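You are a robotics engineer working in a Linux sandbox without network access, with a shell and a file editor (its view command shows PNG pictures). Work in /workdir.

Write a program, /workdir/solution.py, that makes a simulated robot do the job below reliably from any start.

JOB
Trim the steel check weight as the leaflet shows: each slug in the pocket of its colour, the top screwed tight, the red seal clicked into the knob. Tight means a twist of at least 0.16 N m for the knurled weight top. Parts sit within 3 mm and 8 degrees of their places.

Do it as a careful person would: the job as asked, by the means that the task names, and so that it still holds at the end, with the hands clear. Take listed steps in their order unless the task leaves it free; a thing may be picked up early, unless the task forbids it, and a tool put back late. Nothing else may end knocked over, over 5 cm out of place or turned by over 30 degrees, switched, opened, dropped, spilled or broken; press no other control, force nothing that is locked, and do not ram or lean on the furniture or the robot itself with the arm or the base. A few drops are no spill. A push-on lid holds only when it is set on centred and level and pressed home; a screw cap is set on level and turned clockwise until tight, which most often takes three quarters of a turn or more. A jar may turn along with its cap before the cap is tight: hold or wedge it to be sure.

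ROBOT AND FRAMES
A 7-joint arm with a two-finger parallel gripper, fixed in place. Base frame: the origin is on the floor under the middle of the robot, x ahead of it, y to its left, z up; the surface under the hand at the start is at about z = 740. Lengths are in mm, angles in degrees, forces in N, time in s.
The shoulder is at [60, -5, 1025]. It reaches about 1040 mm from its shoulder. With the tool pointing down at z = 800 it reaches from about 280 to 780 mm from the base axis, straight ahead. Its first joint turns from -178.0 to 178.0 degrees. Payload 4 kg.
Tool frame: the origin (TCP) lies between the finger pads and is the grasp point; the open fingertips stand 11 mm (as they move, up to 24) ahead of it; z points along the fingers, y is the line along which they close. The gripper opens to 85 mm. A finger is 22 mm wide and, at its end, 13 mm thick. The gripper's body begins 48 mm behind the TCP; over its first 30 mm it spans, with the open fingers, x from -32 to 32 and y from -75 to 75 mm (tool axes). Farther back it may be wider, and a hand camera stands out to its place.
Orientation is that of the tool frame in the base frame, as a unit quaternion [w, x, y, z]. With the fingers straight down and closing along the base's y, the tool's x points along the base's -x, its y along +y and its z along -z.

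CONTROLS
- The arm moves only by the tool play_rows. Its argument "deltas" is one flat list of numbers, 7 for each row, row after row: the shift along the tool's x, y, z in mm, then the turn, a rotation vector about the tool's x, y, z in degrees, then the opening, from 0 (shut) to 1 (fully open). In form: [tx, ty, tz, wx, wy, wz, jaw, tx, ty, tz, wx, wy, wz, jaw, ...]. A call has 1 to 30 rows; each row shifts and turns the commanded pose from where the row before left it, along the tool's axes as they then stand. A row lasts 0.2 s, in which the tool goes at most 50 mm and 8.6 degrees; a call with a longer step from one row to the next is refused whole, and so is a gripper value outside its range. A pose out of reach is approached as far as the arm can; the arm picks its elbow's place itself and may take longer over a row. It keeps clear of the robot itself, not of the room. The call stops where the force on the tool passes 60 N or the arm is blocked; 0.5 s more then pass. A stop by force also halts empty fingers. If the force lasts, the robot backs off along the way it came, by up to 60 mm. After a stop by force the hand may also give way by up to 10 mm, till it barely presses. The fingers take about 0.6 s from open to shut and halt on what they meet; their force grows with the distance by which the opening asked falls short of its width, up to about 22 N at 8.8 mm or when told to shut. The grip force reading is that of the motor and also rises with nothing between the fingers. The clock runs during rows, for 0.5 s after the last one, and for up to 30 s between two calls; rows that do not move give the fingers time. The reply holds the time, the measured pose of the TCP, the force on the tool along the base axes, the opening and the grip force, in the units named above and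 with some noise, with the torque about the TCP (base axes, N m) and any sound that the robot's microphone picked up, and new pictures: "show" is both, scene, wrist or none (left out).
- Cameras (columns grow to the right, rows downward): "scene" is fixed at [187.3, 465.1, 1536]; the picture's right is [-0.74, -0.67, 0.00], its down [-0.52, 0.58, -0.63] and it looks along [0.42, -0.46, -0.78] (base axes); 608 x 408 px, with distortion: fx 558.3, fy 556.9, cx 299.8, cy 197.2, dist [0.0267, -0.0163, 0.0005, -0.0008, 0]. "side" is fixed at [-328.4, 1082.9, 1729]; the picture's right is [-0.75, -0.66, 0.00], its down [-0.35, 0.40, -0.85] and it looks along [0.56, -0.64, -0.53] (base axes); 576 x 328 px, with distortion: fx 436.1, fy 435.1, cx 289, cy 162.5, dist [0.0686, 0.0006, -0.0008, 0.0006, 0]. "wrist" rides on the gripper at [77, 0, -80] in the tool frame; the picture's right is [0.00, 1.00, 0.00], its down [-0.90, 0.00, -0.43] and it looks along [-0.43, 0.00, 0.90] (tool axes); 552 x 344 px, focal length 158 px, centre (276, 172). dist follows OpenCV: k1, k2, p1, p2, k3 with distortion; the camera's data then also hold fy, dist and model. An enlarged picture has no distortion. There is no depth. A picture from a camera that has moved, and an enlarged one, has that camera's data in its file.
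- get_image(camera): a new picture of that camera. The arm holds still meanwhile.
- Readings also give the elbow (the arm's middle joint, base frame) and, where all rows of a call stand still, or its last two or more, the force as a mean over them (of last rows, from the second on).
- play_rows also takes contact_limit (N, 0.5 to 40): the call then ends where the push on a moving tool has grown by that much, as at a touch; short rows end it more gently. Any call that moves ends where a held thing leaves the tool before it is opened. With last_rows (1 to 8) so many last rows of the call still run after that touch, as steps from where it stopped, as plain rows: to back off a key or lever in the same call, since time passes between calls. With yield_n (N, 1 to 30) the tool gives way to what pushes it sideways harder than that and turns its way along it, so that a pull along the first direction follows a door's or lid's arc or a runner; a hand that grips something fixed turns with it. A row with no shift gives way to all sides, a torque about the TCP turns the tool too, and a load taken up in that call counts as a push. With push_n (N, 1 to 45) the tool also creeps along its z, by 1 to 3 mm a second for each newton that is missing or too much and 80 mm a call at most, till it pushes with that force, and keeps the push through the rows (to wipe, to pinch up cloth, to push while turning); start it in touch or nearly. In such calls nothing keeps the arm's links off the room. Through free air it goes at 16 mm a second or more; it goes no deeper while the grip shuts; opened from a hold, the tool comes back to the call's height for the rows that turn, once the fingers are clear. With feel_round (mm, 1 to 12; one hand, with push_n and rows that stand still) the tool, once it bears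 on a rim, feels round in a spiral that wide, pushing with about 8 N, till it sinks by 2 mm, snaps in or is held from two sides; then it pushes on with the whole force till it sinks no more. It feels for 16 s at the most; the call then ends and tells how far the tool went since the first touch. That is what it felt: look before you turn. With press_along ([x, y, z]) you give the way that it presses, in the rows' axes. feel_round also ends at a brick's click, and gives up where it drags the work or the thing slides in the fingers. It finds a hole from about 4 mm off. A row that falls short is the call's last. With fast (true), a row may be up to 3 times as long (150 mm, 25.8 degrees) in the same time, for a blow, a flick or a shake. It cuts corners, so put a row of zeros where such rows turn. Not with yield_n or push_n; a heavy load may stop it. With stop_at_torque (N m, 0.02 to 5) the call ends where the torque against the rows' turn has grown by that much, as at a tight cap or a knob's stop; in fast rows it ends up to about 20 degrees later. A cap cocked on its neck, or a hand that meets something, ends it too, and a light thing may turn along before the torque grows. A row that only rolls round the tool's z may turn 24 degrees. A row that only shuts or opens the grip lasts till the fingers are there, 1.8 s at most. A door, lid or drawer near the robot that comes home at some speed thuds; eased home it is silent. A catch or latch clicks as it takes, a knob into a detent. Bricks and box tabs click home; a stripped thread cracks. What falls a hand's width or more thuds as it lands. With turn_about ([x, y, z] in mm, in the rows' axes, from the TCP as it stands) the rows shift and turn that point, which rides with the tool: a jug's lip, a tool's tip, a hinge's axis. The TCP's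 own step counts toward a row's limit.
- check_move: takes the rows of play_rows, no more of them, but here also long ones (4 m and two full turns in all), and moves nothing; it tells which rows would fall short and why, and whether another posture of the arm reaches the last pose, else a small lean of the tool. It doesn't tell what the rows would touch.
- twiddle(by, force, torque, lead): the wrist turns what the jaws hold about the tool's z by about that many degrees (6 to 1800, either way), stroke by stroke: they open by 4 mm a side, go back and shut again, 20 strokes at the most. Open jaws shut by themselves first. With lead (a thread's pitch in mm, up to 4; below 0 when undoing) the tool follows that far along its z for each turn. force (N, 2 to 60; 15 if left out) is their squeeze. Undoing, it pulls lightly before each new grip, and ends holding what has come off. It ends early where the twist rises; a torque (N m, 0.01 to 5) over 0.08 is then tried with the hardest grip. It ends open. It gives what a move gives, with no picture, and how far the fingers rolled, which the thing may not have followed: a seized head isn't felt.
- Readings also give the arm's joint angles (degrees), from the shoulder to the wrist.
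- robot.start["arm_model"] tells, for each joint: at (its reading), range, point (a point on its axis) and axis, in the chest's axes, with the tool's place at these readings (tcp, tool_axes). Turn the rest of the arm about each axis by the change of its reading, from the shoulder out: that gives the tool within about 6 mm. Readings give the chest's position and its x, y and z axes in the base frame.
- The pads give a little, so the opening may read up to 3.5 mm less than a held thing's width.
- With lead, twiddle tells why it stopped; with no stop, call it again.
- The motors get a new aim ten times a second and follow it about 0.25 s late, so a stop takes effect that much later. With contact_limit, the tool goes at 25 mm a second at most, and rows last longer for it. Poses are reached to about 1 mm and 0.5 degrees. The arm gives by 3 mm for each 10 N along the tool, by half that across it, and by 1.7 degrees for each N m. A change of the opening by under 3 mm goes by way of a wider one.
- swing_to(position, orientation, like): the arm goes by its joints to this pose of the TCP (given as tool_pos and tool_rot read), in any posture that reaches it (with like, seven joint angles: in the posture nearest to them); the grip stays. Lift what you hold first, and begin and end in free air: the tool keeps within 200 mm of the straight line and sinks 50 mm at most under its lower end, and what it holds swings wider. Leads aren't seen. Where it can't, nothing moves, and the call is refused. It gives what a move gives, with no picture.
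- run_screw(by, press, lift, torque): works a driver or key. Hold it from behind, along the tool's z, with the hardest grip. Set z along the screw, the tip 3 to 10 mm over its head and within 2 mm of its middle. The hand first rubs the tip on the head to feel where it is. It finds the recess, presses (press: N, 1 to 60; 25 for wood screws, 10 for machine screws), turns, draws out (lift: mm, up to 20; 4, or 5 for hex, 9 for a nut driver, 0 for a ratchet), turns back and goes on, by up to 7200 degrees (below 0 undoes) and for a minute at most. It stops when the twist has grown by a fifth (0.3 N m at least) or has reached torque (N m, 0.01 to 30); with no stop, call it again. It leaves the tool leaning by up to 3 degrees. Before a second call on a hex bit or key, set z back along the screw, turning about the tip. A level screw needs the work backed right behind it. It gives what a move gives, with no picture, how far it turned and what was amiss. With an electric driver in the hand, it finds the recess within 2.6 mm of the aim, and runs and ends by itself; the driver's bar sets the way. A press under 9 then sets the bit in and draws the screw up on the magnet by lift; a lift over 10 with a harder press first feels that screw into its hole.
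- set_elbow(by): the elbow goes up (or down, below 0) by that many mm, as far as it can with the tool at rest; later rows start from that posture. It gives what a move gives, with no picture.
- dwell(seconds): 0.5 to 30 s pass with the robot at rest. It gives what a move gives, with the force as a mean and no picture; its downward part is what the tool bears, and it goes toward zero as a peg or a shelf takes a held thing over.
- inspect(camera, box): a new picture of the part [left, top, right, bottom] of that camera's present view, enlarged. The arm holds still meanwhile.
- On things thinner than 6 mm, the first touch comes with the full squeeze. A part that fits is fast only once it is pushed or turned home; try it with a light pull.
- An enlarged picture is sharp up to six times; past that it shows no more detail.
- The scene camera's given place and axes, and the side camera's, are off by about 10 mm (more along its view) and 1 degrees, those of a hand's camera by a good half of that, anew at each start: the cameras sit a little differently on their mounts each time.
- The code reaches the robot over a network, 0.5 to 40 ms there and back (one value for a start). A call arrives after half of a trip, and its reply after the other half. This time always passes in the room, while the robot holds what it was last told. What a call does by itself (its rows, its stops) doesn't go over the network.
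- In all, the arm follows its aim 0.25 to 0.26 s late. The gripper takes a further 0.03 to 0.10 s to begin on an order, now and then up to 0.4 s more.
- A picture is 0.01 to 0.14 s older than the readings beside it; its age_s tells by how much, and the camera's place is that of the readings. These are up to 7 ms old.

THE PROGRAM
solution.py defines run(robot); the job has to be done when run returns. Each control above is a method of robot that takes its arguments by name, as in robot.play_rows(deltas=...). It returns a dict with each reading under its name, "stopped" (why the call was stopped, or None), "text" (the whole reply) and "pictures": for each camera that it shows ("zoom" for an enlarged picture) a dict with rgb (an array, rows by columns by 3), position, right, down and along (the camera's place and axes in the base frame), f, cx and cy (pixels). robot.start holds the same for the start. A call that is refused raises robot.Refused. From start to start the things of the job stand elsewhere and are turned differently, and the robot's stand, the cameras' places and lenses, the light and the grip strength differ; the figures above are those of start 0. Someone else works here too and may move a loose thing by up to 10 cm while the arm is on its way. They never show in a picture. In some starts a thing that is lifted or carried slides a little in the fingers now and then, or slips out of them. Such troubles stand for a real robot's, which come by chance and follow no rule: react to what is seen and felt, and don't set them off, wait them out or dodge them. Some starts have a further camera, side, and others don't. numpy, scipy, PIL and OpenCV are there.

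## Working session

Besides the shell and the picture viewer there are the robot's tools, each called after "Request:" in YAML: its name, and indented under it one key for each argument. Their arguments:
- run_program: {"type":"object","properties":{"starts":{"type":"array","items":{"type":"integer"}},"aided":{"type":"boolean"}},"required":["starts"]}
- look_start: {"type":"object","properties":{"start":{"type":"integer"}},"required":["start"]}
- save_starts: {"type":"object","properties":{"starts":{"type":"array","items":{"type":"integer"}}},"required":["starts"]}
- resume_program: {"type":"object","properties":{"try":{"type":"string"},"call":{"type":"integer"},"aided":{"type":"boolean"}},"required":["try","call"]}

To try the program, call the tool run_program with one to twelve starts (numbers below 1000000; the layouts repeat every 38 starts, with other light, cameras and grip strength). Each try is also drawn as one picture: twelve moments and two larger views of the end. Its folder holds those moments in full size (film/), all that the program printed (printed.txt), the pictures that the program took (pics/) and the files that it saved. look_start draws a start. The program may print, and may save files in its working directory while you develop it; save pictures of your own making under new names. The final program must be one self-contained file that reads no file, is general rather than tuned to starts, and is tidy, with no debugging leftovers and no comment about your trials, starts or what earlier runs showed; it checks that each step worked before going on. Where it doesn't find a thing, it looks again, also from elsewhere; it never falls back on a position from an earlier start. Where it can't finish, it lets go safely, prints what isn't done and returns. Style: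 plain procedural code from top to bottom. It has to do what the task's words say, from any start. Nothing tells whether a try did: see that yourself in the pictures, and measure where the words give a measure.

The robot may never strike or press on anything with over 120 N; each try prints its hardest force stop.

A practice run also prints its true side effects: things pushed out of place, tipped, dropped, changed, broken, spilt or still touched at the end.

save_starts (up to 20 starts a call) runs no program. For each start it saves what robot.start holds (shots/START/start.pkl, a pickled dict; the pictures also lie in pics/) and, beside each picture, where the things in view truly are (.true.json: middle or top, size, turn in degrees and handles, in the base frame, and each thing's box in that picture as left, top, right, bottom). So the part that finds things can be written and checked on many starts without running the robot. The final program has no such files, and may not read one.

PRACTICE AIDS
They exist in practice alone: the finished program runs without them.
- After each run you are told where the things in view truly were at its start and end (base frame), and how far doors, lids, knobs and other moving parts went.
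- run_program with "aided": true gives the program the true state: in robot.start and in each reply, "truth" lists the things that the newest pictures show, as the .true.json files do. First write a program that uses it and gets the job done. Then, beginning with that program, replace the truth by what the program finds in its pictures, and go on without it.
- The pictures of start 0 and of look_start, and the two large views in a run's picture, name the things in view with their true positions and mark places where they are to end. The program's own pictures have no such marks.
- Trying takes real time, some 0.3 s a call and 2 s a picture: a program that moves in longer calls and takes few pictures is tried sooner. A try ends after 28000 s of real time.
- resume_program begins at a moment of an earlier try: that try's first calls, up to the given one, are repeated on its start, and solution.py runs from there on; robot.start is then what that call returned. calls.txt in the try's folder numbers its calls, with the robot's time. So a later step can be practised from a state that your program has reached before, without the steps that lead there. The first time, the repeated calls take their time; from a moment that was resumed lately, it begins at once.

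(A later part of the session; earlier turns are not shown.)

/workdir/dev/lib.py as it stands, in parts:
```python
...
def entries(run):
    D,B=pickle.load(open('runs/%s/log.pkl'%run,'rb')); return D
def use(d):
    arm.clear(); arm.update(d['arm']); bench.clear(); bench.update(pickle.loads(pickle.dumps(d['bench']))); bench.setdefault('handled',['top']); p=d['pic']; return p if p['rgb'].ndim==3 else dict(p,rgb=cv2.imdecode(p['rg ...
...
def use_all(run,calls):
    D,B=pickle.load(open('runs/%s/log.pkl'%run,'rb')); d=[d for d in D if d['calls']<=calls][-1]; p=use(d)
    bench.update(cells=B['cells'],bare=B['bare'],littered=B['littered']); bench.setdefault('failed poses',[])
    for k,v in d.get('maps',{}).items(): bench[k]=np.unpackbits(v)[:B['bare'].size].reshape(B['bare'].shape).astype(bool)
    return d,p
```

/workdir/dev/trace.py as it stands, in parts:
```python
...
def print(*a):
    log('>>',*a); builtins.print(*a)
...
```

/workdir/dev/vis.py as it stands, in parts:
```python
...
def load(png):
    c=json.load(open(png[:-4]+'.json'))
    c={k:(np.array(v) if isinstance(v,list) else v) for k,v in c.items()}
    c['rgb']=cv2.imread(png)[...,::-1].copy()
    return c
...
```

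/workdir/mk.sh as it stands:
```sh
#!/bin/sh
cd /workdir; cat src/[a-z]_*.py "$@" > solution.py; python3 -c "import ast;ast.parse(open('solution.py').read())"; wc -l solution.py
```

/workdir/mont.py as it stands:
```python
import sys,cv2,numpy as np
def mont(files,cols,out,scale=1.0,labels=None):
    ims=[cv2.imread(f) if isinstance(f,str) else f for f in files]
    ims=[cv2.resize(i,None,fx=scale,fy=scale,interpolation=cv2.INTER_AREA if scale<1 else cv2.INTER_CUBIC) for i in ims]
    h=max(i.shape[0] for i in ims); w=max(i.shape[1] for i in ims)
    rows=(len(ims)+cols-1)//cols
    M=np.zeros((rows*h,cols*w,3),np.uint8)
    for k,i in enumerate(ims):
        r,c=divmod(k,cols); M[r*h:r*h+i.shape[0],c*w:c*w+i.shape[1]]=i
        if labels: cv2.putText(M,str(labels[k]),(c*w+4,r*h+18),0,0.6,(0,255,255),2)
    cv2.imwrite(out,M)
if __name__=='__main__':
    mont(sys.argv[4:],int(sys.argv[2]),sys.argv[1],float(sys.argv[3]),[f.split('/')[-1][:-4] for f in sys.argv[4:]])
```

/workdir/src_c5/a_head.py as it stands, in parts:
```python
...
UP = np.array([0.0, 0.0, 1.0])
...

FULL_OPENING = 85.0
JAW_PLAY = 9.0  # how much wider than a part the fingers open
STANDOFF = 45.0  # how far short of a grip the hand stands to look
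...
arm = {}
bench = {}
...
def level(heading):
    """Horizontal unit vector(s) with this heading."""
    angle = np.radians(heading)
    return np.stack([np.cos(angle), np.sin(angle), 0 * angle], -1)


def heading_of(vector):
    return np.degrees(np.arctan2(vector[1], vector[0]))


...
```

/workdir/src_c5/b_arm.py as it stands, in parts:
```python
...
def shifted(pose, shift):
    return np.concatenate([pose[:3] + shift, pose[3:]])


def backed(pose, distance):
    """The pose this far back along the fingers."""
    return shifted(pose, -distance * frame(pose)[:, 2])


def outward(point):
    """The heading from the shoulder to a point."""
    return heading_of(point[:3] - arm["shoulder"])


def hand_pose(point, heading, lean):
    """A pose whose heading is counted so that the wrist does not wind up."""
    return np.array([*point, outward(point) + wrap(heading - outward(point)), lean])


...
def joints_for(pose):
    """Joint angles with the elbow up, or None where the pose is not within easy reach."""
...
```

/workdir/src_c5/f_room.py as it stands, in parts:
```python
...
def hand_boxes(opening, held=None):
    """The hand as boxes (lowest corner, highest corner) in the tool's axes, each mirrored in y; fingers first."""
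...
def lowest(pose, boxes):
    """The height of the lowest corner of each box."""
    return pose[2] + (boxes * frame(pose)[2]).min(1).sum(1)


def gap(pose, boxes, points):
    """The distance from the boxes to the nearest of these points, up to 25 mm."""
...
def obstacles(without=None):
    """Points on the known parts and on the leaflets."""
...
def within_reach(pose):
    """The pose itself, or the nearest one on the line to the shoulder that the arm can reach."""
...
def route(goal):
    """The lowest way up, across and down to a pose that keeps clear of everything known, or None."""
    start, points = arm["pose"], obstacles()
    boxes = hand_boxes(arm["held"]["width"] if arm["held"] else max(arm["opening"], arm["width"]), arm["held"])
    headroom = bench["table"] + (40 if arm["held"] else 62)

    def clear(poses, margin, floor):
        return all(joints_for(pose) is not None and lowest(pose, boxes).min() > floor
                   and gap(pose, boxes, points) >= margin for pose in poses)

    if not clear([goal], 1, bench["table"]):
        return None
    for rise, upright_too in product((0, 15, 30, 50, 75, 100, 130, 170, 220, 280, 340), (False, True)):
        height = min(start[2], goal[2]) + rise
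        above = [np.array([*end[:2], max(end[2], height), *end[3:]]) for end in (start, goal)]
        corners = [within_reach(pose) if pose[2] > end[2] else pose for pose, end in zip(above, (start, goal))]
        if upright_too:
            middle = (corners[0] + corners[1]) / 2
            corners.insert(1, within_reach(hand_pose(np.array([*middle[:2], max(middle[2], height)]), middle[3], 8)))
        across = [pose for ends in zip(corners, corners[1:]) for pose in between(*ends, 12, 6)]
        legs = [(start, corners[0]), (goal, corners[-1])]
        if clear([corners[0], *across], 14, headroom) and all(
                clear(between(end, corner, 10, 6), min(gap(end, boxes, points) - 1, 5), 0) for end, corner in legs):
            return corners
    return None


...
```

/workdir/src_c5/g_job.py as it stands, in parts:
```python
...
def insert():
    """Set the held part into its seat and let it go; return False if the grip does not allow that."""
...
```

```bash
cd /workdir && grep -n "" runs/030_start29/log.txt | tail -60 | cut -c1-200; grep -n "seal" runs/030_start29/log.txt | head -30 | cut -c1-200
```

```text
639:[1886.0 c2095]   approach [-83.4  -0.1   7. ]
640:[1890.5 c2098]   feel False [-0.3 -0.3  3.4] foot [-0.2 -0.5 -6.6]
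641:[1896.3 c2103]   proud top 4.579985088852664
642:[1904.9 c2107]   feel False [ 0.3  0.7 -0.5]
643:[1975.7 c2139]    stop: row 23: the torque grew by the amount a None [140.4, -684.7, 889.2] [-0.8, 0.1, 0.0] [0.02, 0.05, -0.27]
644:[2063.2 c2223]   twist 0.343 [0, 25, 24, 20, 26, 24, 25, 28, 29, 24, 28, 29, 27, 25, 29, 28, 29, 24, 29, 30, 29, 34]
645:[2071.1 c2229]    stop: row 6: the force on the tool changed by None [140.0, -685.9, 904.0] [-0.2, 1.2, 0.3] [-0.02, -0.05, -0.01]
646:[2072.8 c2229]   feel True [-0.1 -0.4  7.8]
647:[2074.2 c2230]   press 4 0.2 
648:[2074.2 c2230] >> The top was screwed on by 3.0 turns, to 0.34 N m.
649:[2082.3 c2233]   see seal mid [ 223.7 -707.8  748.3] ax [0.0, 0.0, 1.0] q 0.71 n5 err [ 0.7 -0.8  0.3] tilt 0
650:[2084.0 c2235]   see seal mid [ 223.6 -707.6  748.3] ax [0.0, 0.0, 1.0] q 0.61 n5 err [ 0.6 -0.6  0.3] tilt 0
651:[2089.6 c2239]   feel False [ 0.7  0.  -0.1]
652:[2092.2 c2241] >> Trying the seal again: the seal has left the fingers
653:[2098.2 c2245]   proud seal None
654:[2101.0 c2253]   see seal mid [ 237.4 -716.2  747.9] ax [0.78, -0.28, 0.56] q 0.75 n1 err [ 0.4 -1.2 -0.1] tilt 91
655:[2107.3 c2256]   see seal mid [ 236.9 -715.8  747.8] ax [0.92, -0.4, 0.0] q 0.84 n2 err [-0.1 -0.8 -0.2] tilt 91
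656:[2107.3 c2256]   NO ROUTE [ 257.1 -697.3  822.1   43.9  -20. ] [ 256.5 -675.9  870.  -116.1   20. ]
657:[2107.3 c2256]   NO ROUTE [ 257.1 -697.3  822.1   43.9  -20. ] [ 256.9 -670.3  794.3 -113.7   50. ]
658:[2107.3 c2256] >> Trying the seal again: no clear way for the hand was found
659:[2107.3 c2257]    joints set_elbow [-71.8, 66.0, -17.7, 41.8, 37.4, 70.2, 97.4] [ 257.1 -697.3  822.1   43.9  -20. ]
660:[2110.5 c2257]   NO ROUTE [ 257.1 -697.3  822.1   43.9  -20. ] [ 138.4 -670.6  954.8  -83.4    0. ]
661:[2110.5 c2257] >> Trying the seal again: no clear way for the hand was found
662:[2110.5 c2257]   NO ROUTE [ 257.1 -697.3  822.1   43.9  -20. ] [ 138.4 -670.6  954.8  -83.4    0. ]
663:[2110.5 c2257] >> Trying the seal again: no clear way for the hand was found
664:[2110.5 c2257]   NO ROUTE [ 257.1 -697.3  822.1   43.9  -20. ] [ 138.4 -670.6  954.8  -83.4    0. ]
665:[2110.5 c2257] >> Trying the seal again: no clear way for the hand was found
666:[2110.5 c2257]   NO ROUTE [ 257.1 -697.3  822.1   43.9  -20. ] [ 138.4 -670.6  954.8  -83.4    0. ]
667:[2110.5 c2257] >> Trying the seal again: no clear way for the hand was found
668:[2110.5 c2257]   NO ROUTE [ 257.1 -697.3  822.1   43.9  -20. ] [ 138.4 -670.6  954.8  -83.4    0. ]
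669:[2110.5 c2257] >> Trying the seal again: no clear way for the hand was found
670:[2110.5 c2257]   NO ROUTE [ 257.1 -697.3  822.1   43.9  -20. ] [ 138.4 -670.6  954.8  -83.4    0. ]
671:[2110.5 c2257] >> Trying the seal again: no clear way for the hand was found
672:[2110.5 c2257]   NO ROUTE [ 257.1 -697.3  822.1   43.9  -20. ] [ 138.4 -670.6  954.8  -83.4    0. ]
673:[2110.5 c2257] >> Trying the seal again: no clear way for the hand was found
674:[2110.5 c2257]   NO ROUTE [ 257.1 -697.3  822.1   43.9  -20. ] [ 138.4 -670.6  954.8  -83.4    0. ]
675:[2110.5 c2257] >> Trying the seal again: no clear way for the hand was found
676:[2110.5 c2257]   NO ROUTE [ 257.1 -697.3  822.1   43.9  -20. ] [ 138.4 -670.6  954.8  -83.4    0. ]
677:[2110.5 c2257] >> Trying the seal again: no clear way for the hand was found
678:[2110.5 c2257]   NO ROUTE [ 257.1 -697.3  822.1   43.9  -20. ] [ 138.4 -670.6  954.8  -83.4    0. ]
679:[2110.5 c2257] >> Trying the seal again: no clear way for the hand was found
680:[2110.5 c2257]   NO ROUTE [ 257.1 -697.3  822.1   43.9  -20. ] [ 138.4 -670.6  954.8  -83.4    0. ]
681:[2110.5 c2257] >> Trying the seal again: no clear way for the hand was found
682:[2110.5 c2257]   NO ROUTE [ 257.1 -697.3  822.1   43.9  -20. ] [ 138.4 -670.6  954.8  -83.4    0. ]
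683:[2110.5 c2257] >> Trying the seal again: no clear way for the hand was found
684:[2110.5 c2257]   NO ROUTE [ 257.1 -697.3  822.1   43.9  -20. ] [ 138.4 -670.6  954.8  -83.4    0. ]
685:[2110.5 c2257] >> Trying the seal again: no clear way for the hand was found
686:[2110.5 c2257]   NO ROUTE [ 257.1 -697.3  822.1   43.9  -20. ] [ 138.4 -670.6  954.8  -83.4    0. ]
687:[2110.5 c2257] >> Trying the seal again: no clear way for the hand was found
688:[2110.5 c2257]   NO ROUTE [ 257.1 -697.3  822.1   43.9  -20. ] [ 138.4 -670.6  954.8  -83.4    0. ]
689:[2110.5 c2257] >> Trying the seal again: no clear way for the hand was found
690:[2110.5 c2257]   NO ROUTE [ 257.1 -697.3  822.1   43.9  -20. ] [ 138.4 -670.6  954.8  -83.4    0. ]
691:[2110.5 c2257] >> Trying the seal again: no clear way for the hand was found
692:[2110.5 c2257]   NO ROUTE [ 257.1 -697.3  822.1   43.9  -20. ] [ 138.4 -670.6  954.8  -83.4    0. ]
693:[2110.5 c2257] >> Trying the seal again: no clear way for the hand was found
694:[2110.5 c2257]   NO ROUTE [ 257.1 -697.3  822.1   43.9  -20. ] [ 138.4 -670.6  954.8  -83.4    0. ]
695:[2110.5 c2257] >> Trying the seal again: no clear way for the hand was found
696:[2110.5 c2257] >> Stopped: the seal could not be fitted
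697:[2110.5 c2257] >> Not done: seal
698:[2114.9 c2258] end
7:[ 39.4 c40]   see seal mid [ 223.2 -707.7  748.3] ax [0.0, 0.0, 1.0] q 0.79 n1 err [ 0.2 -0.7  0.3] tilt 0
18:[ 60.6 c61]   see seal mid [ 223.4 -707.6  748.3] ax [0.0, 0.0, 1.0] q 0.78 n1 err [ 0.4 -0.6  0.3] tilt 0
29:[ 88.4 c86]   see seal mid [ 223.6 -707.9  748.3] ax [0.0, 0.0, 1.0] q 0.81 n1 err [ 0.6 -0.9  0.3] tilt 0
45:[138.9 c118]   see seal mid [ 223.3 -707.9  748.3] ax [0.0, 0.0, 1.0] q 0.78 n1 err [ 0.3 -0.9  0.3] tilt 0
51:[143.6 c126]   see seal mid [ 224.2 -707.7  748.3] ax [0.0, 0.0, 1.0] q 0.80 n2 err [ 1.2 -0.7  0.3] tilt 0
60:[154.6 c142]   see seal mid [ 223.4 -707.   748.3] ax [0.0, 0.0, 1.0] q 0.77 n3 err [ 0.4 -0.   0.3] tilt 0
102:[289.9 c230]   see seal mid [ 223.7 -707.8  748.3] ax [0.0, 0.0, 1.0] q 0.82 n3 err [ 0.7 -0.8  0.3] tilt 0
107:[294.9 c238]   see seal mid [ 224.3 -707.6  748.3] ax [0.0, 0.0, 1.0] q 0.80 n3 err [ 1.3 -0.6  0.3] tilt 0
111:[306.4 c249]   see seal mid [ 223.2 -707.9  748.3] ax [0.0, 0.0, 1.0] q 0.77 n3 err [ 0.2 -0.9  0.3] tilt 0
116:[311.7 c257]   see seal mid [ 224.5 -707.7  748.3] ax [0.0, 0.0, 1.0] q 0.80 n3 err [ 1.5 -0.7  0.3] tilt 0
123:[322.9 c268]   see seal mid [ 223.3 -707.9  748.3] ax [0.0, 0.0, 1.0] q 0.79 n3 err [ 0.3 -0.9  0.3] tilt 0
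126:[327.9 c276]   see seal mid [ 224.2 -707.7  748.3] ax [0.0, 0.0, 1.0] q 0.81 n3 err [ 1.2 -0.7  0.3] tilt 0
133:[340.8 c292]   see seal mid [ 223.2 -706.9  748.3] ax [0.0, 0.0, 1.0] q 0.79 n3 err [0.2 0.1 0.3] tilt 0
156:[399.1 c340]   see seal mid [ 223.5 -708.1  748.3] ax [0.0, 0.0, 1.0] q 0.77 n3 err [ 0.5 -1.1  0.3] tilt 0
159:[403.6 c348]   see seal mid [ 224.2 -707.4  748.3] ax [0.0, 0.0, 1.0] q 0.81 n3 err [ 1.2 -0.4  0.3] tilt 0
164:[414.2 c364]   see seal mid [ 223.3 -706.9  748.3] ax [0.0, 0.0, 1.0] q 0.81 n3 err [0.3 0.1 0.3] tilt 0
166:[420.1 c372]   see seal mid [ 224.8 -707.7  748.3] ax [0.0, 0.0, 1.0] q 0.75 n4 err [ 1.8 -0.7  0.3] tilt 0
171:[432.5 c388]   see seal mid [ 224.2 -708.4  748.3] ax [0.0, 0.0, 1.0] q 0.59 n5 err [ 1.2 -1.4  0.3] tilt 0
177:[439.4 c399]   see seal mid [ 223.3 -707.9  748.3] ax [0.0, 0.0, 1.0] q 0.77 n5 err [ 0.3 -0.9  0.3] tilt 0
179:[443.8 c407]   see seal mid [ 224.3 -707.5  748.3] ax [0.0, 0.0, 1.0] q 0.82 n5 err [ 1.3 -0.5  0.3] tilt 0
183:[454.2 c423]   see seal mid [ 223.3 -706.9  748.3] ax [0.0, 0.0, 1.0] q 0.82 n5 err [0.3 0.1 0.3] tilt 0
186:[460.6 c431]   see seal mid [ 224.5 -708.   748.3] ax [0.0, 0.0, 1.0] q 0.76 n5 err [ 1.5 -1.   0.3] tilt 0
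196:[482.2 c459]   see seal mid [ 223.5 -708.1  748.3] ax [0.0, 0.0, 1.0] q 0.81 n4 err [ 0.5 -1.1  0.3] tilt 0
199:[487.6 c467]   see seal mid [ 224.3 -707.7  748.3] ax [0.0, 0.0, 1.0] q 0.81 n4 err [ 1.3 -0.7  0.3] tilt 0
203:[499.1 c483]   see seal mid [ 223.4 -707.   748.3] ax [0.0, 0.0, 1.0] q 0.83 n4 err [0.4 0.  0.3] tilt 0
206:[505.5 c491]   see seal mid [ 224.7 -707.8  748.3] ax [0.0, 0.0, 1.0] q 0.77 n4 err [ 1.7 -0.8  0.3] tilt 0
210:[518.7 c507]   see seal mid [ 224.  -708.7  748.3] ax [0.0, 0.0, 1.0] q 0.52 n5 err [ 1.  -1.7  0.3] tilt 0
216:[527.3 c519]   see seal mid [ 223.1 -707.6  748.3] ax [0.0, 0.0, 1.0] q 0.78 n5 err [ 0.1 -0.6  0.3] tilt 0
219:[532.2 c527]   see seal mid [ 224.  -707.5  748.3] ax [0.0, 0.0, 1.0] q 0.82 n5 err [ 1.  -0.5  0.3] tilt 0
223:[543.1 c543]   see seal mid [ 223.3 -706.8  748.3] ax [0.0, 0.0, 1.0] q 0.81 n5 err [0.3 0.2 0.3] tilt 0
```

```bash
cd /workdir && grep -n -A40 "DROPPED blue" runs/030_start21/log.txt | cut -c1-200; echo; grep -n -A40 "DROPPED blue" runs/030_start5/log.txt | cut -c1-200
```

```text
80:[249.2 c188] DROPPED blue onto shoulder [ 608.5 -116.1  826.8  -72.4   12.4]
81-[251.9 c189] >> Trying the blue slug again: dropped on purpose
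82-[251.9 c190]    joints set_elbow [1.7, 39.9, 11.0, 85.4, 5.8, 50.3, -69.6] [ 605.8 -107.6  866.2  -72.4   12.4]
83-[258.3 c193]   proud blue None
84-[261.2 c201]   see yellow mid [627.9 180.9 754.1] ax [0.0, 0.0, 1.0] q 0.90 n2 err [0.9 0.9 0.1] tilt 0
85-[261.2 c201]   see seal mid [664.7  40.4 748.6] ax [0.0, 0.0, 1.0] q 0.85 n1 err [0.7 1.4 0.6] tilt 0
86-[261.2 c201]   see top mid [ 638.1 -119.6  768.1] ax [0.0, 0.0, 1.0] q 0.77 n1 err [0.1 2.4 0.1] tilt 0
87-[265.2 c209]   see yellow mid [627.7 180.3 754.1] ax [0.0, 0.0, 1.0] q 0.92 n3 err [0.7 0.3 0.1] tilt 0
88-[265.2 c209]   see top mid [ 637.6 -118.8  768.1] ax [0.0, 0.0, 1.0] q 0.67 n2 err [-0.4  3.2  0.1] tilt 0
89-[271.2 c217]   see seal mid [664.9  39.9 748.6] ax [0.0, 0.0, 1.0] q 0.85 n2 err [0.9 0.9 0.6] tilt 0
90-[271.2 c217]   see top mid [ 638.  -121.1  768.1] ax [0.0, 0.0, 1.0] q 0.74 n3 err [-0.   0.9  0.1] tilt 0
91-[276.3 c225]   see yellow mid [628.3 180.3 754.1] ax [0.0, 0.0, 1.0] q 0.92 n4 err [1.3 0.3 0.1] tilt 0
92-[276.3 c225]   see seal mid [664.6  39.8 748.6] ax [0.0, 0.0, 1.0] q 0.86 n3 err [0.6 0.8 0.6] tilt 0
93-[276.3 c225]   see top mid [ 637.7 -120.4  768.1] ax [0.0, 0.0, 1.0] q 0.76 n4 err [-0.3  1.6  0.1] tilt 0
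94-[281.8 c233]   see yellow mid [627.4 180.3 754.1] ax [0.0, 0.0, 1.0] q 0.93 n5 err [0.4 0.3 0.1] tilt 0
95-[281.8 c233]   see seal mid [664.1  41.1 748.6] ax [0.0, 0.0, 1.0] q 0.83 n4 err [0.1 2.1 0.6] tilt 0
96-[281.8 c233]   see top mid [ 637.6 -117.9  768.1] ax [0.0, 0.0, 1.0] q 0.60 n5 err [-0.4  4.1  0.1] tilt 0
97-[289.0 c241]   see yellow mid [627.7 181.5 754.1] ax [0.0, 0.0, 1.0] q 0.79 n6 err [0.7 1.5 0.1] tilt 0
98-[289.0 c241]   see seal mid [664.9  40.4 748.6] ax [0.0, 0.0, 1.0] q 0.85 n5 err [0.9 1.4 0.6] tilt 0
99-[289.0 c241]   see top mid [ 639.2 -121.6  768.1] ax [0.0, 0.0, 1.0] q 0.78 n6 err [1.2 0.4 0.1] tilt 0
100-[295.1 c249]   see yellow mid [627.7 181.1 754.1] ax [0.0, 0.0, 1.0] q 0.89 n7 err [0.7 1.1 0.1] tilt 0
101-[295.1 c249]   see seal mid [665.1  40.1 748.6] ax [0.0, 0.0, 1.0] q 0.82 n6 err [1.1 1.1 0.6] tilt 0
102-[295.1 c249]   see top mid [ 638.9 -119.5  768.1] ax [0.0, 0.0, 1.0] q 0.81 n7 err [0.9 2.5 0.1] tilt 0
103-[295.1 c249] >> Trying the blue slug again: the blue slug was not found
104-[295.1 c250]    joints set_elbow [-13.8, 20.4, -33.3, 88.1, 16.3, 55.2, -13.2] [ 585.    90.4 1049.6    9.7   20. ]
105-[300.5 c253]   proud blue None
106-[303.4 c261]   see yellow mid [628.2 180.3 754.1] ax [0.0, 0.0, 1.0] q 0.90 n7 err [1.2 0.3 0.1] tilt 0
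107-[303.4 c261]   see seal mid [664.9  39.9 748.6] ax [0.0, 0.0, 1.0] q 0.85 n6 err [0.9 0.9 0.6] tilt 0
108-[303.4 c261]   see top mid [ 638.3 -120.1  768.1] ax [0.0, 0.0, 1.0] q 0.77 n7 err [0.3 1.9 0.1] tilt 0
109-[308.2 c269]   see yellow mid [627.6 180.2 754.1] ax [0.0, 0.0, 1.0] q 0.92 n7 err [0.6 0.2 0.1] tilt 0
110-[308.2 c269]   see top mid [ 637.2 -118.6  768.1] ax [0.0, 0.0, 1.0] q 0.66 n7 err [-0.8  3.4  0.1] tilt 0
111-[314.0 c277]   see seal mid [665.   39.9 748.6] ax [0.0, 0.0, 1.0] q 0.84 n6 err [1.  0.9 0.6] tilt 0
112-[314.0 c277]   see top mid [ 638.2 -120.9  768.1] ax [0.0, 0.0, 1.0] q 0.75 n7 err [0.2 1.1 0.1] tilt 0
113-[319.8 c285]   see yellow mid [628.1 180.4 754.1] ax [0.0, 0.0, 1.0] q 0.93 n7 err [1.1 0.4 0.1] tilt 0
114-[319.8 c285]   see seal mid [664.3  40.  748.6] ax [0.0, 0.0, 1.0] q 0.86 n6 err [0.3 1.  0.6] tilt 0
115-[319.8 c285]   see top mid [ 637.7 -120.3  768.1] ax [0.0, 0.0, 1.0] q 0.76 n7 err [-0.3  1.7  0.1] tilt 0
116-[325.4 c293]   see yellow mid [627.4 180.3 754.1] ax [0.0, 0.0, 1.0] q 0.93 n7 err [0.4 0.3 0.1] tilt 0
117-[325.4 c293]   see seal mid [664.   41.1 748.6] ax [0.0, 0.0, 1.0] q 0.83 n6 err [0.  2.1 0.6] tilt 0
118-[325.4 c293]   see top mid [ 637.5 -117.9  768.1] ax [0.0, 0.0, 1.0] q 0.60 n7 err [-0.5  4.1  0.1] tilt 0
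119-[332.8 c301]   see yellow mid [628.  181.  754.1] ax [0.0, 0.0, 1.0] q 0.81 n7 err [1.  1.  0.1] tilt 0
120-[332.8 c301]   see seal mid [665.1  40.1 748.6] ax [0.0, 0.0, 1.0] q 0.84 n6 err [1.1 1.1 0.6] tilt 0

70:[215.4 c164] DROPPED blue onto shoulder [565.6 436.9 819.9  71.6  24.1]
71-[218.1 c165] >> Trying the blue slug again: dropped on purpose
72-[220.8 c168]   proud blue None
73-[223.7 c176]   see yellow mid [470.  569.8 754.4] ax [0.0, 0.0, 1.0] q 0.95 n1 err [0.  0.8 0.4] tilt 0
74-[223.7 c176]   see seal mid [319.8 466.8 748.9] ax [0.0, 0.0, 1.0] q 0.83 n1 err [-0.2  0.8  0.9] tilt 0
75-[223.7 c176]   see top mid [588.9 472.5 768.4] ax [0.0, 0.0, 1.0] q 0.77 n1 err [-1.1 -0.5  0.4] tilt 0
76-[228.1 c184]   see yellow mid [469.8 569.3 754.4] ax [0.0, 0.0, 1.0] q 0.94 n2 err [-0.2  0.3  0.4] tilt 0
77-[228.1 c184]   see seal mid [319.4 466.6 748.9] ax [0.0, 0.0, 1.0] q 0.76 n2 err [-0.6  0.6  0.9] tilt 0
78-[228.1 c184]   see top mid [588.4 472.8 768.4] ax [0.0, 0.0, 1.0] q 0.65 n2 err [-1.6 -0.2  0.4] tilt 0
79-[234.5 c192]   see yellow mid [469.9 570.  754.4] ax [0.0, 0.0, 1.0] q 0.95 n3 err [-0.1  1.   0.4] tilt 0
80-[234.5 c192]   see top mid [589.7 471.8 768.4] ax [0.0, 0.0, 1.0] q 0.78 n3 err [-0.3 -1.2  0.4] tilt 0
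81-[239.1 c200]   see seal mid [319.9 466.2 748.9] ax [0.0, 0.0, 1.0] q 0.86 n3 err [-0.1  0.2  0.9] tilt 0
82-[245.1 c208]   see yellow mid [469.7 569.4 754.4] ax [0.0, 0.0, 1.0] q 0.91 n4 err [-0.3  0.4  0.4] tilt 0
83-[245.1 c208]   see blue mid [603.7 433.2 754.4] ax [0.0, 0.0, 1.0] q 0.80 n1 err [ 33.7 -17.8 -29.6] tilt 0
84-[245.1 c208]   see seal mid [319.  467.2 748.9] ax [0.0, 0.0, 1.0] q 0.68 n4 err [-1.   1.2  0.9] tilt 0
85-[245.1 c208]   see top mid [588.  473.4 768.4] ax [0.0, 0.0, 1.0] q 0.70 n4 err [-2.   0.4  0.4] tilt 0
86-[257.2 c219]   see yellow mid [470.1 569.9 754.4] ax [0.0, 0.0, 1.0] q 0.94 n4 err [0.1 0.9 0.4] tilt 0
87-[257.2 c219]   see seal mid [319.8 466.8 748.9] ax [0.0, 0.0, 1.0] q 0.83 n4 err [-0.2  0.8  0.9] tilt 0
88-[257.2 c219]   see top mid [589.1 472.7 768.4] ax [0.0, 0.0, 1.0] q 0.77 n4 err [-0.9 -0.3  0.4] tilt 0
89-[262.0 c227]   see yellow mid [470.1 569.4 754.4] ax [0.0, 0.0, 1.0] q 0.95 n4 err [0.1 0.4 0.4] tilt 0
90-[262.0 c227]   see seal mid [319.7 466.6 748.9] ax [0.0, 0.0, 1.0] q 0.76 n4 err [-0.3  0.6  0.9] tilt 0
91-[262.0 c227]   see top mid [588.6 472.6 768.4] ax [0.0, 0.0, 1.0] q 0.65 n4 err [-1.4 -0.4  0.4] tilt 0
92-[267.9 c235]   see yellow mid [469.9 570.2 754.4] ax [0.0, 0.0, 1.0] q 0.95 n4 err [-0.1  1.2  0.4] tilt 0
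93-[267.9 c235]   see top mid [589.8 471.9 768.4] ax [0.0, 0.0, 1.0] q 0.78 n4 err [-0.2 -1.1  0.4] tilt 0
94-[272.8 c243]   see seal mid [319.7 466.1 748.9] ax [0.0, 0.0, 1.0] q 0.86 n4 err [-0.3  0.1  0.9] tilt 0
95-[278.7 c251]   see yellow mid [469.8 569.2 754.4] ax [0.0, 0.0, 1.0] q 0.91 n4 err [-0.2  0.2  0.4] tilt 0
96-[278.7 c251]   see seal mid [319.1 467.1 748.9] ax [0.0, 0.0, 1.0] q 0.68 n4 err [-0.9  1.1  0.9] tilt 0
97-[278.7 c251]   see top mid [588.3 473.  768.4] ax [0.0, 0.0, 1.0] q 0.70 n4 err [-1.7  0.   0.4] tilt 0
98-[286.2 c259]   see yellow mid [469.7 570.3 754.4] ax [0.0, 0.0, 1.0] q 0.95 n5 err [-0.3  1.3  0.4] tilt 0
99-[286.2 c259]   see top mid [590.7 472.  768.4] ax [0.0, 0.0, 1.0] q 0.78 n5 err [ 0.7 -1.   0.4] tilt 0
100-[292.4 c267]   see yellow mid [470.2 570.  754.4] ax [0.0, 0.0, 1.0] q 0.90 n6 err [0.2 1.  0.4] tilt 0
101-[292.4 c267]   see seal mid [319.9 466.6 748.9] ax [0.0, 0.0, 1.0] q 0.80 n5 err [-0.1  0.6  0.9] tilt 0
102-[292.4 c267]   see top mid [588.8 472.9 768.4] ax [0.0, 0.0, 1.0] q 0.81 n6 err [-1.2 -0.1  0.4] tilt 0
103-[292.4 c267] >> Trying the blue slug again: the blue slug was not found
104-[292.4 c268]    joints set_elbow [32.3, 23.0, -27.9, 82.7, 14.4, 57.3, -10.9] [ 409.   434.7 1051.5   51.2   20. ]
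105-[297.6 c271]   proud blue None
106-[300.5 c279]   see yellow mid [469.7 569.2 754.4] ax [0.0, 0.0, 1.0] q 0.94 n6 err [-0.3  0.2  0.4] tilt 0
107-[300.5 c279]   see seal mid [319.6 466.2 748.9] ax [0.0, 0.0, 1.0] q 0.83 n5 err [-0.4  0.2  0.9] tilt 0
108-[300.5 c279]   see top mid [588.7 472.1 768.4] ax [0.0, 0.0, 1.0] q 0.77 n6 err [-1.3 -0.9  0.4] tilt 0
109-[304.9 c287]   see yellow mid [469.9 569.5 754.4] ax [0.0, 0.0, 1.0] q 0.94 n6 err [-0.1  0.5  0.4] tilt 0
110-[304.9 c287]   see seal mid [319.4 466.9 748.9] ax [0.0, 0.0, 1.0] q 0.77 n5 err [-0.6  0.9  0.9] tilt 0
```

```bash
cd /workdir && cat > t.py <<'E'
exec(open('dev/lib.py').read())
d,p=use_all('030_start29',2256)
a,b=pickle.load(open('runs/030_start29/state_2257.pkl','rb')); arm.update(a); bench.update(b)
print(arm['pose'],joints_for(arm['pose']),arm['opening'],arm['width'])
boxes=hand_boxes(max(arm['opening'],arm['width'])); pts=obstacles()
for h in (0,5,10,20,30,50,75,100,130,170):
    q=shifted(arm['pose'],h*UP); print(h,joints_for(q) is not None,gap(q,boxes,pts),within_reach(q))
for h in (0,5,10,20,30,50,75,100,130,170):
    q=backed(arm['pose'],h); print('back',h,joints_for(q) is not None,gap(q,boxes,pts))
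E
python3 t.py; sed -n 640,660p runs/030_start29/log.txt >/dev/null; grep -n -B2 -A12 "blue slug has left" runs/030_start29/log.txt | cut -c1-180 | head -120
```

```text
[ 257.07 -697.33  822.14   43.9   -20.  ] [np.float64(-66.3569143565707), np.float64(64.67328716624766), 0.0, np.float64(42.3065795751842), np.float64(20.370584272019837), np.float64(67.19035864689073), np.float64(103.24903889082346)] 26.0 10.1
0 True 25.0 [ 257.07 -697.33  822.14   43.9   -20.  ]
5 True 25.0 [ 257.07 -697.33  827.14   43.9   -20.  ]
10 True 25.0 [ 257.07 -697.33  832.14   43.9   -20.  ]
20 True 25.0 [ 257.07 -697.33  842.14   43.9   -20.  ]
30 True 25.0 [ 257.07 -697.33  852.14   43.9   -20.  ]
50 True 25.0 [ 257.07 -697.33  872.14   43.9   -20.  ]
75 True 25.0 [ 257.07 -697.33  897.14   43.9   -20.  ]
100 True 25.0 [ 257.07 -697.33  922.14   43.9   -20.  ]
130 True 25.0 [ 257.07 -697.33  952.14   43.9   -20.  ]
170 True 25.0 [ 257.07 -697.33  992.14   43.9   -20.  ]
back 0 True 25.0
back 5 True 25.0
back 10 True 25.0
back 20 True 25.0
back 30 True 25.0
back 50 True 25.0
back 75 True 25.0
back 100 True 25.0
back 130 True 25.0
back 170 True 25.0
255-[628.4 c636]   approach [-124.5    0.5   16. ]
256-[628.4 c637]    stop: row 13: the held thing left the tool; t None [84.1, -637.2, 882.0] [0.8, -0.3, -0.1] [0.01, 0.08, -0.01]
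257:[633.3 c638] >> Trying the blue slug again: the blue slug has left the fingers
258-[634.6 c640]    joints set_elbow [-94.8, 54.0, -17.3, 53.1, 14.2, 74.4, 52.1] [  84.1 -637.2  882.   -28.6    0.3]
259-[638.8 c643]   proud blue None
260-[641.9 c651]   see yellow mid [ 117.3 -826.4  753.8] ax [0.0, 0.0, 1.0] q 0.87 n6 err [ 0.3 -0.4 -0.2] tilt 0
261-[641.9 c651]   see top mid [   1.5 -653.1  767.8] ax [0.0, 0.0, 1.0] q 0.94 n5 err [ 1.5 -0.1 -0.2] tilt 0
262-[641.9 c651]   see seal mid [ 223.5 -707.7  748.3] ax [0.0, 0.0, 1.0] q 0.79 n4 err [ 0.5 -0.7  0.3] tilt 0
263-[641.9 c651]   see blue mid [  53.3 -719.8  746.3] ax [0.03, 1.0, 0.0] q 0.76 n1 err [ 0.3 -1.8 -0.7] tilt 90
264-[646.9 c654]   see blue mid [  53.  -718.5  746.3] ax [0.05, 1.0, 0.0] q 0.90 n2 err [-0.  -0.5 -0.7] tilt 90
265-[652.7 c657]   see blue mid [  53.4 -718.8  746.3] ax [0.04, 1.0, 0.0] q 0.95 n3 err [ 0.4 -0.8 -0.7] tilt 90
266-[659.4 c660]   see blue mid [  53.2 -719.   746.3] ax [0.03, 1.0, 0.0] q 0.94 n4 err [ 0.2 -1.  -0.7] tilt 90
267-[661.9 c662]   see blue mid [  53.3 -718.8  746.3] ax [0.04, 1.0, 0.0] q 0.93 n4 err [ 0.3 -0.8 -0.7] tilt 90
268-[666.4 c664]   feel False [-0.6  0.1 -0.7]
269-[669.0 c666] picked blue [  48.9 -718.3  799.6 -182.6    0. ] held [ -4.5 -14.   18.4] w 28.1 cpu 6.5
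--
278-[700.4 c681]   approach None
279-[700.4 c682]    stop: row 27: the held thing left the tool; t None [-151.0, -590.2, 829.5] [0.0, -0.1, -0.2] [0.02, -0.02, 0.0]
280:[708.6 c683] >> Trying the blue slug again: the blue slug has left the fingers
281-[714.7 c687]   proud blue None
282-[717.7 c695]   see yellow mid [ 117.3 -826.5  753.8] ax [0.0, 0.0, 1.0] q 0.86 n6 err [ 0.3 -0.5 -0.2] tilt 0
283-[717.7 c695]   see top mid [   1.5 -653.3  767.8] ax [0.0, 0.0, 1.0] q 0.94 n5 err [ 1.5 -0.3 -0.2] tilt 0
284-[717.7 c695]   see seal mid [ 223.3 -708.   748.3] ax [0.0, 0.0, 1.0] q 0.82 n4 err [ 0.3 -1.   0.3] tilt 0
285-[722.0 c703]   see yellow mid [ 117.2 -826.5  753.8] ax [0.0, 0.0, 1.0] q 0.91 n6 err [ 0.2 -0.5 -0.2] tilt 0
286-[722.0 c703]   see top mid [   1.6 -653.1  767.8] ax [0.0, 0.0, 1.0] q 0.88 n5 err [ 1.6 -0.1 -0.2] tilt 0
287-[722.0 c703]   see seal mid [ 224.5 -707.8  748.3] ax [0.0, 0.0, 1.0] q 0.77 n4 err [ 1.5 -0.8  0.3] tilt 0
288-[728.5 c711]   see yellow mid [ 117.5 -826.5  753.8] ax [0.0, 0.0, 1.0] q 0.89 n6 err [ 0.5 -0.5 -0.2] tilt 0
289-[728.5 c711]   see top mid [  -0.1 -653.4  767.8] ax [0.0, 0.0, 1.0] q 0.94 n5 err [-0.1 -0.4 -0.2] tilt 0
290-[728.5 c711]   see blue mid [-118.7 -616.2  746.3] ax [-0.59, 0.81, 0.0] q 0.63 n1 err [ 0.3 -0.2 -0.7] tilt 90
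291-[734.5 c714]   see blue mid [-118.5 -616.3  746.3] ax [0.6, -0.8, 0.0] q 0.97 n2 err [ 0.5 -0.3 -0.7] tilt 90
292-[742.6 c717]   see blue mid [-118.6 -616.2  746.3] ax [0.59, -0.81, 0.0] q 0.91 n3 err [ 0.4 -0.2 -0.7] tilt 90
--
297-[758.0 c727]   approach None
298-[764.5 c729]    stop: row 3: the held thing left the tool; th None [-152.1, -589.0, 822.0] [0.1, 0.6, 0.0] [0.02, -0.02, 0.01]
299:[767.2 c730] >> Trying the blue slug again: the blue slug has left the fingers
300-[768.6 c732]    joints set_elbow [-121.0, 65.7, 17.0, 51.9, -51.8, 86.6, -53.1] [-152.1 -589.   822.  -197.9  -39.9]
301-[775.6 c735]   proud blue None
302-[778.6 c743]   see yellow mid [ 117.2 -826.7  753.8] ax [0.0, 0.0, 1.0] q 0.86 n6 err [ 0.2 -0.7 -0.2] tilt 0
303-[778.6 c743]   see top mid [   1.3 -653.3  767.8] ax [0.0, 0.0, 1.0] q 0.94 n5 err [ 1.3 -0.3 -0.2] tilt 0
304-[778.6 c743]   see blue mid [-171.1 -655.7  746.3] ax [-0.51, -0.86, 0.0] q 0.81 n1 err [ 0.9 -0.7 -0.7] tilt 90
305-[778.6 c743]   see seal mid [ 223.4 -707.9  748.3] ax [0.0, 0.0, 1.0] q 0.80 n4 err [ 0.4 -0.9  0.3] tilt 0
306-[784.2 c746]   see blue mid [-171.6 -655.1  746.3] ax [0.54, 0.84, 0.0] q 0.87 n2 err [ 0.4 -0.1 -0.7] tilt 90
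307-[790.2 c749]   see blue mid [-171.1 -655.3  746.3] ax [0.55, 0.84, 0.0] q 0.91 n3 err [ 0.9 -0.3 -0.7] tilt 90
308-[797.3 c752]   see blue mid [-171.6 -655.4  746.3] ax [0.54, 0.84, 0.0] q 0.97 n4 err [ 0.4 -0.4 -0.7] tilt 90
309-[798.7 c754]   see blue mid [-171.8 -655.2  746.3] ax [0.54, 0.84, 0.0] q 0.98 n4 err [ 0.2 -0.2 -0.7] tilt 90
310-[803.2 c757]   feel False [ 1.4 -0.7 -0.3]
311-[805.9 c759] picked blue [-151.4 -641.6  798.3 -152.8   60. ] held [ 3.6 -0.  39.5] w 13.7 cpu 2.4
```

```bash
cd /workdir && cat > dev/routetest.py <<'E'
exec(open('dev/lib.py').read())
import time
rng=np.random.default_rng(0); bad=tot=0; T=0; worst=0
for run in sorted(glob.glob('runs/028_start*'))+['runs/030_start29','runs/030_start5','runs/030_start24']:
    D=entries(run[5:]); d=D[2]; use(d); bench['failed poses']=[]
    body=bench['parts']['body']['foot']; arm['held']=None; arm['opening']=arm['width']=26
    boxes,pts=hand_boxes(26),obstacles()
    poses=[]
    while len(poses)<50:
        m=body+[*rng.uniform(-230,230,2),10]
        p=backed(hand_pose(m,outward(m)+rng.uniform(-150,150),rng.choice([-40,-20,0,0,20,40,60])),rng.choice([55,80,130]))
        if joints_for(p) is not None and gap(p,boxes,pts)>8 and lowest(p,boxes).min()>750: poses.append(p)
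    n=0
    for a,b in zip(poses[::2],poses[1::2]):
        arm['pose']=a; t=time.process_time(); r=route(b); dt=time.process_time()-t; T+=dt; worst=max(worst,dt); tot+=1
        if r is None:
            n+=1
            if len(sys.argv)>1: print('  ',a,b,'r %.0f %.0f turn %.0f %.0f'%(np.hypot(*a[:2]),np.hypot(*b[:2]),a[3]-outward(a),b[3]-outward(b)))
    bad+=n; print(run,n)
print(bad,tot,T/tot,worst)
E
python3 dev/routetest.py v
```

```text
runs/028_start20 0
runs/028_start21 0
runs/028_start22 0
runs/028_start28 0
   [ -91.83 -722.29  792.38 -247.82  -40.  ] [ 289.03 -672.41  792.38   43.39  -40.  ] r 728 732 turn -146 115
runs/028_start29 1
runs/028_start31 0
   [748.68  69.01 849.57  39.97  40.  ] [805.79 329.2  792.11 163.58 -40.  ] r 752 870 turn 34 140
runs/028_start32 1
runs/028_start33 0
runs/028_start34 0
runs/028_start35 0
   [  96.54 -712.21  872.35   57.75  -20.  ] [ 323.04 -702.82  790.19 -118.69   60.  ] r 719 774 turn 145 -49
   [ 329.5  -722.3   801.88 -196.49  -20.  ] [ 198.88 -445.71  801.88   23.55  -20.  ] r 794 488 turn -127 96
runs/028_start36 2
runs/028_start37 0
runs/030_start29 0
runs/030_start5 0
runs/030_start24 0
4 375 0.04164714244266669 0.16814009399999996
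```

```bash
cd /workdir && cat > t.py <<'E'
from dev.ed import *
cut('f','    for rise, upright_too in product((0, 15','        across = [pose for ends','''    rises = 0, 15, 30, 50, 75, 100, 130, 170, 220, 280, 340
    for roundabout, rise, straightened in product((False, True), rises, (False, True)):
        height = min(start[2], goal[2]) + rise
        above = [np.array([*end[:2], max(end[2], height), *end[3:]]) for end in (start, goal)]
        corners = [within_reach(pose) if pose[2] > end[2] else pose for pose, end in zip(above, (start, goal))]
        if roundabout:
            corners[1:1] = [shifted(pose, (EASY_REACH - np.hypot(*pose[:2])) * level(outward(pose))) for pose in corners]
        if straightened:
            middle = np.mean(corners[1:3] if roundabout else corners, axis=0)
            corners.insert(len(corners) // 2, within_reach(hand_pose([*middle[:2], max(middle[2], height)], middle[3], 8)))
''')
sub('a','FULL_OPENING = 85.0\n','EASY_REACH = 540.0  # from the base axis, where the hand can take almost any heading and lean\nFULL_OPENING = 85.0\n')
sub('b','''    return heading_of(point[:3] - arm["shoulder"])''','''    return heading_of(np.subtract(point[:3], arm["shoulder"]))''')
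E
python3 t.py && python3 dev/routetest.py v
```

```text
runs/028_start20 0
runs/028_start21 0
runs/028_start22 0
runs/028_start28 0
runs/028_start29 0
runs/028_start31 0
runs/028_start32 0
runs/028_start33 0
runs/028_start34 0
runs/028_start35 0
runs/028_start36 0
runs/028_start37 0
runs/030_start29 0
runs/030_start5 0
runs/030_start24 0
0 375 0.044176621312000036 0.5663212800000004
```

```bash
cd /workdir && ./mk.sh dev/trace.py; du -sh runs; df -h /workdir | tail -1
```

```text
1570 solution.py
5.0G	runs
/dev/vda        252G  6.5G   75G   8% /
```

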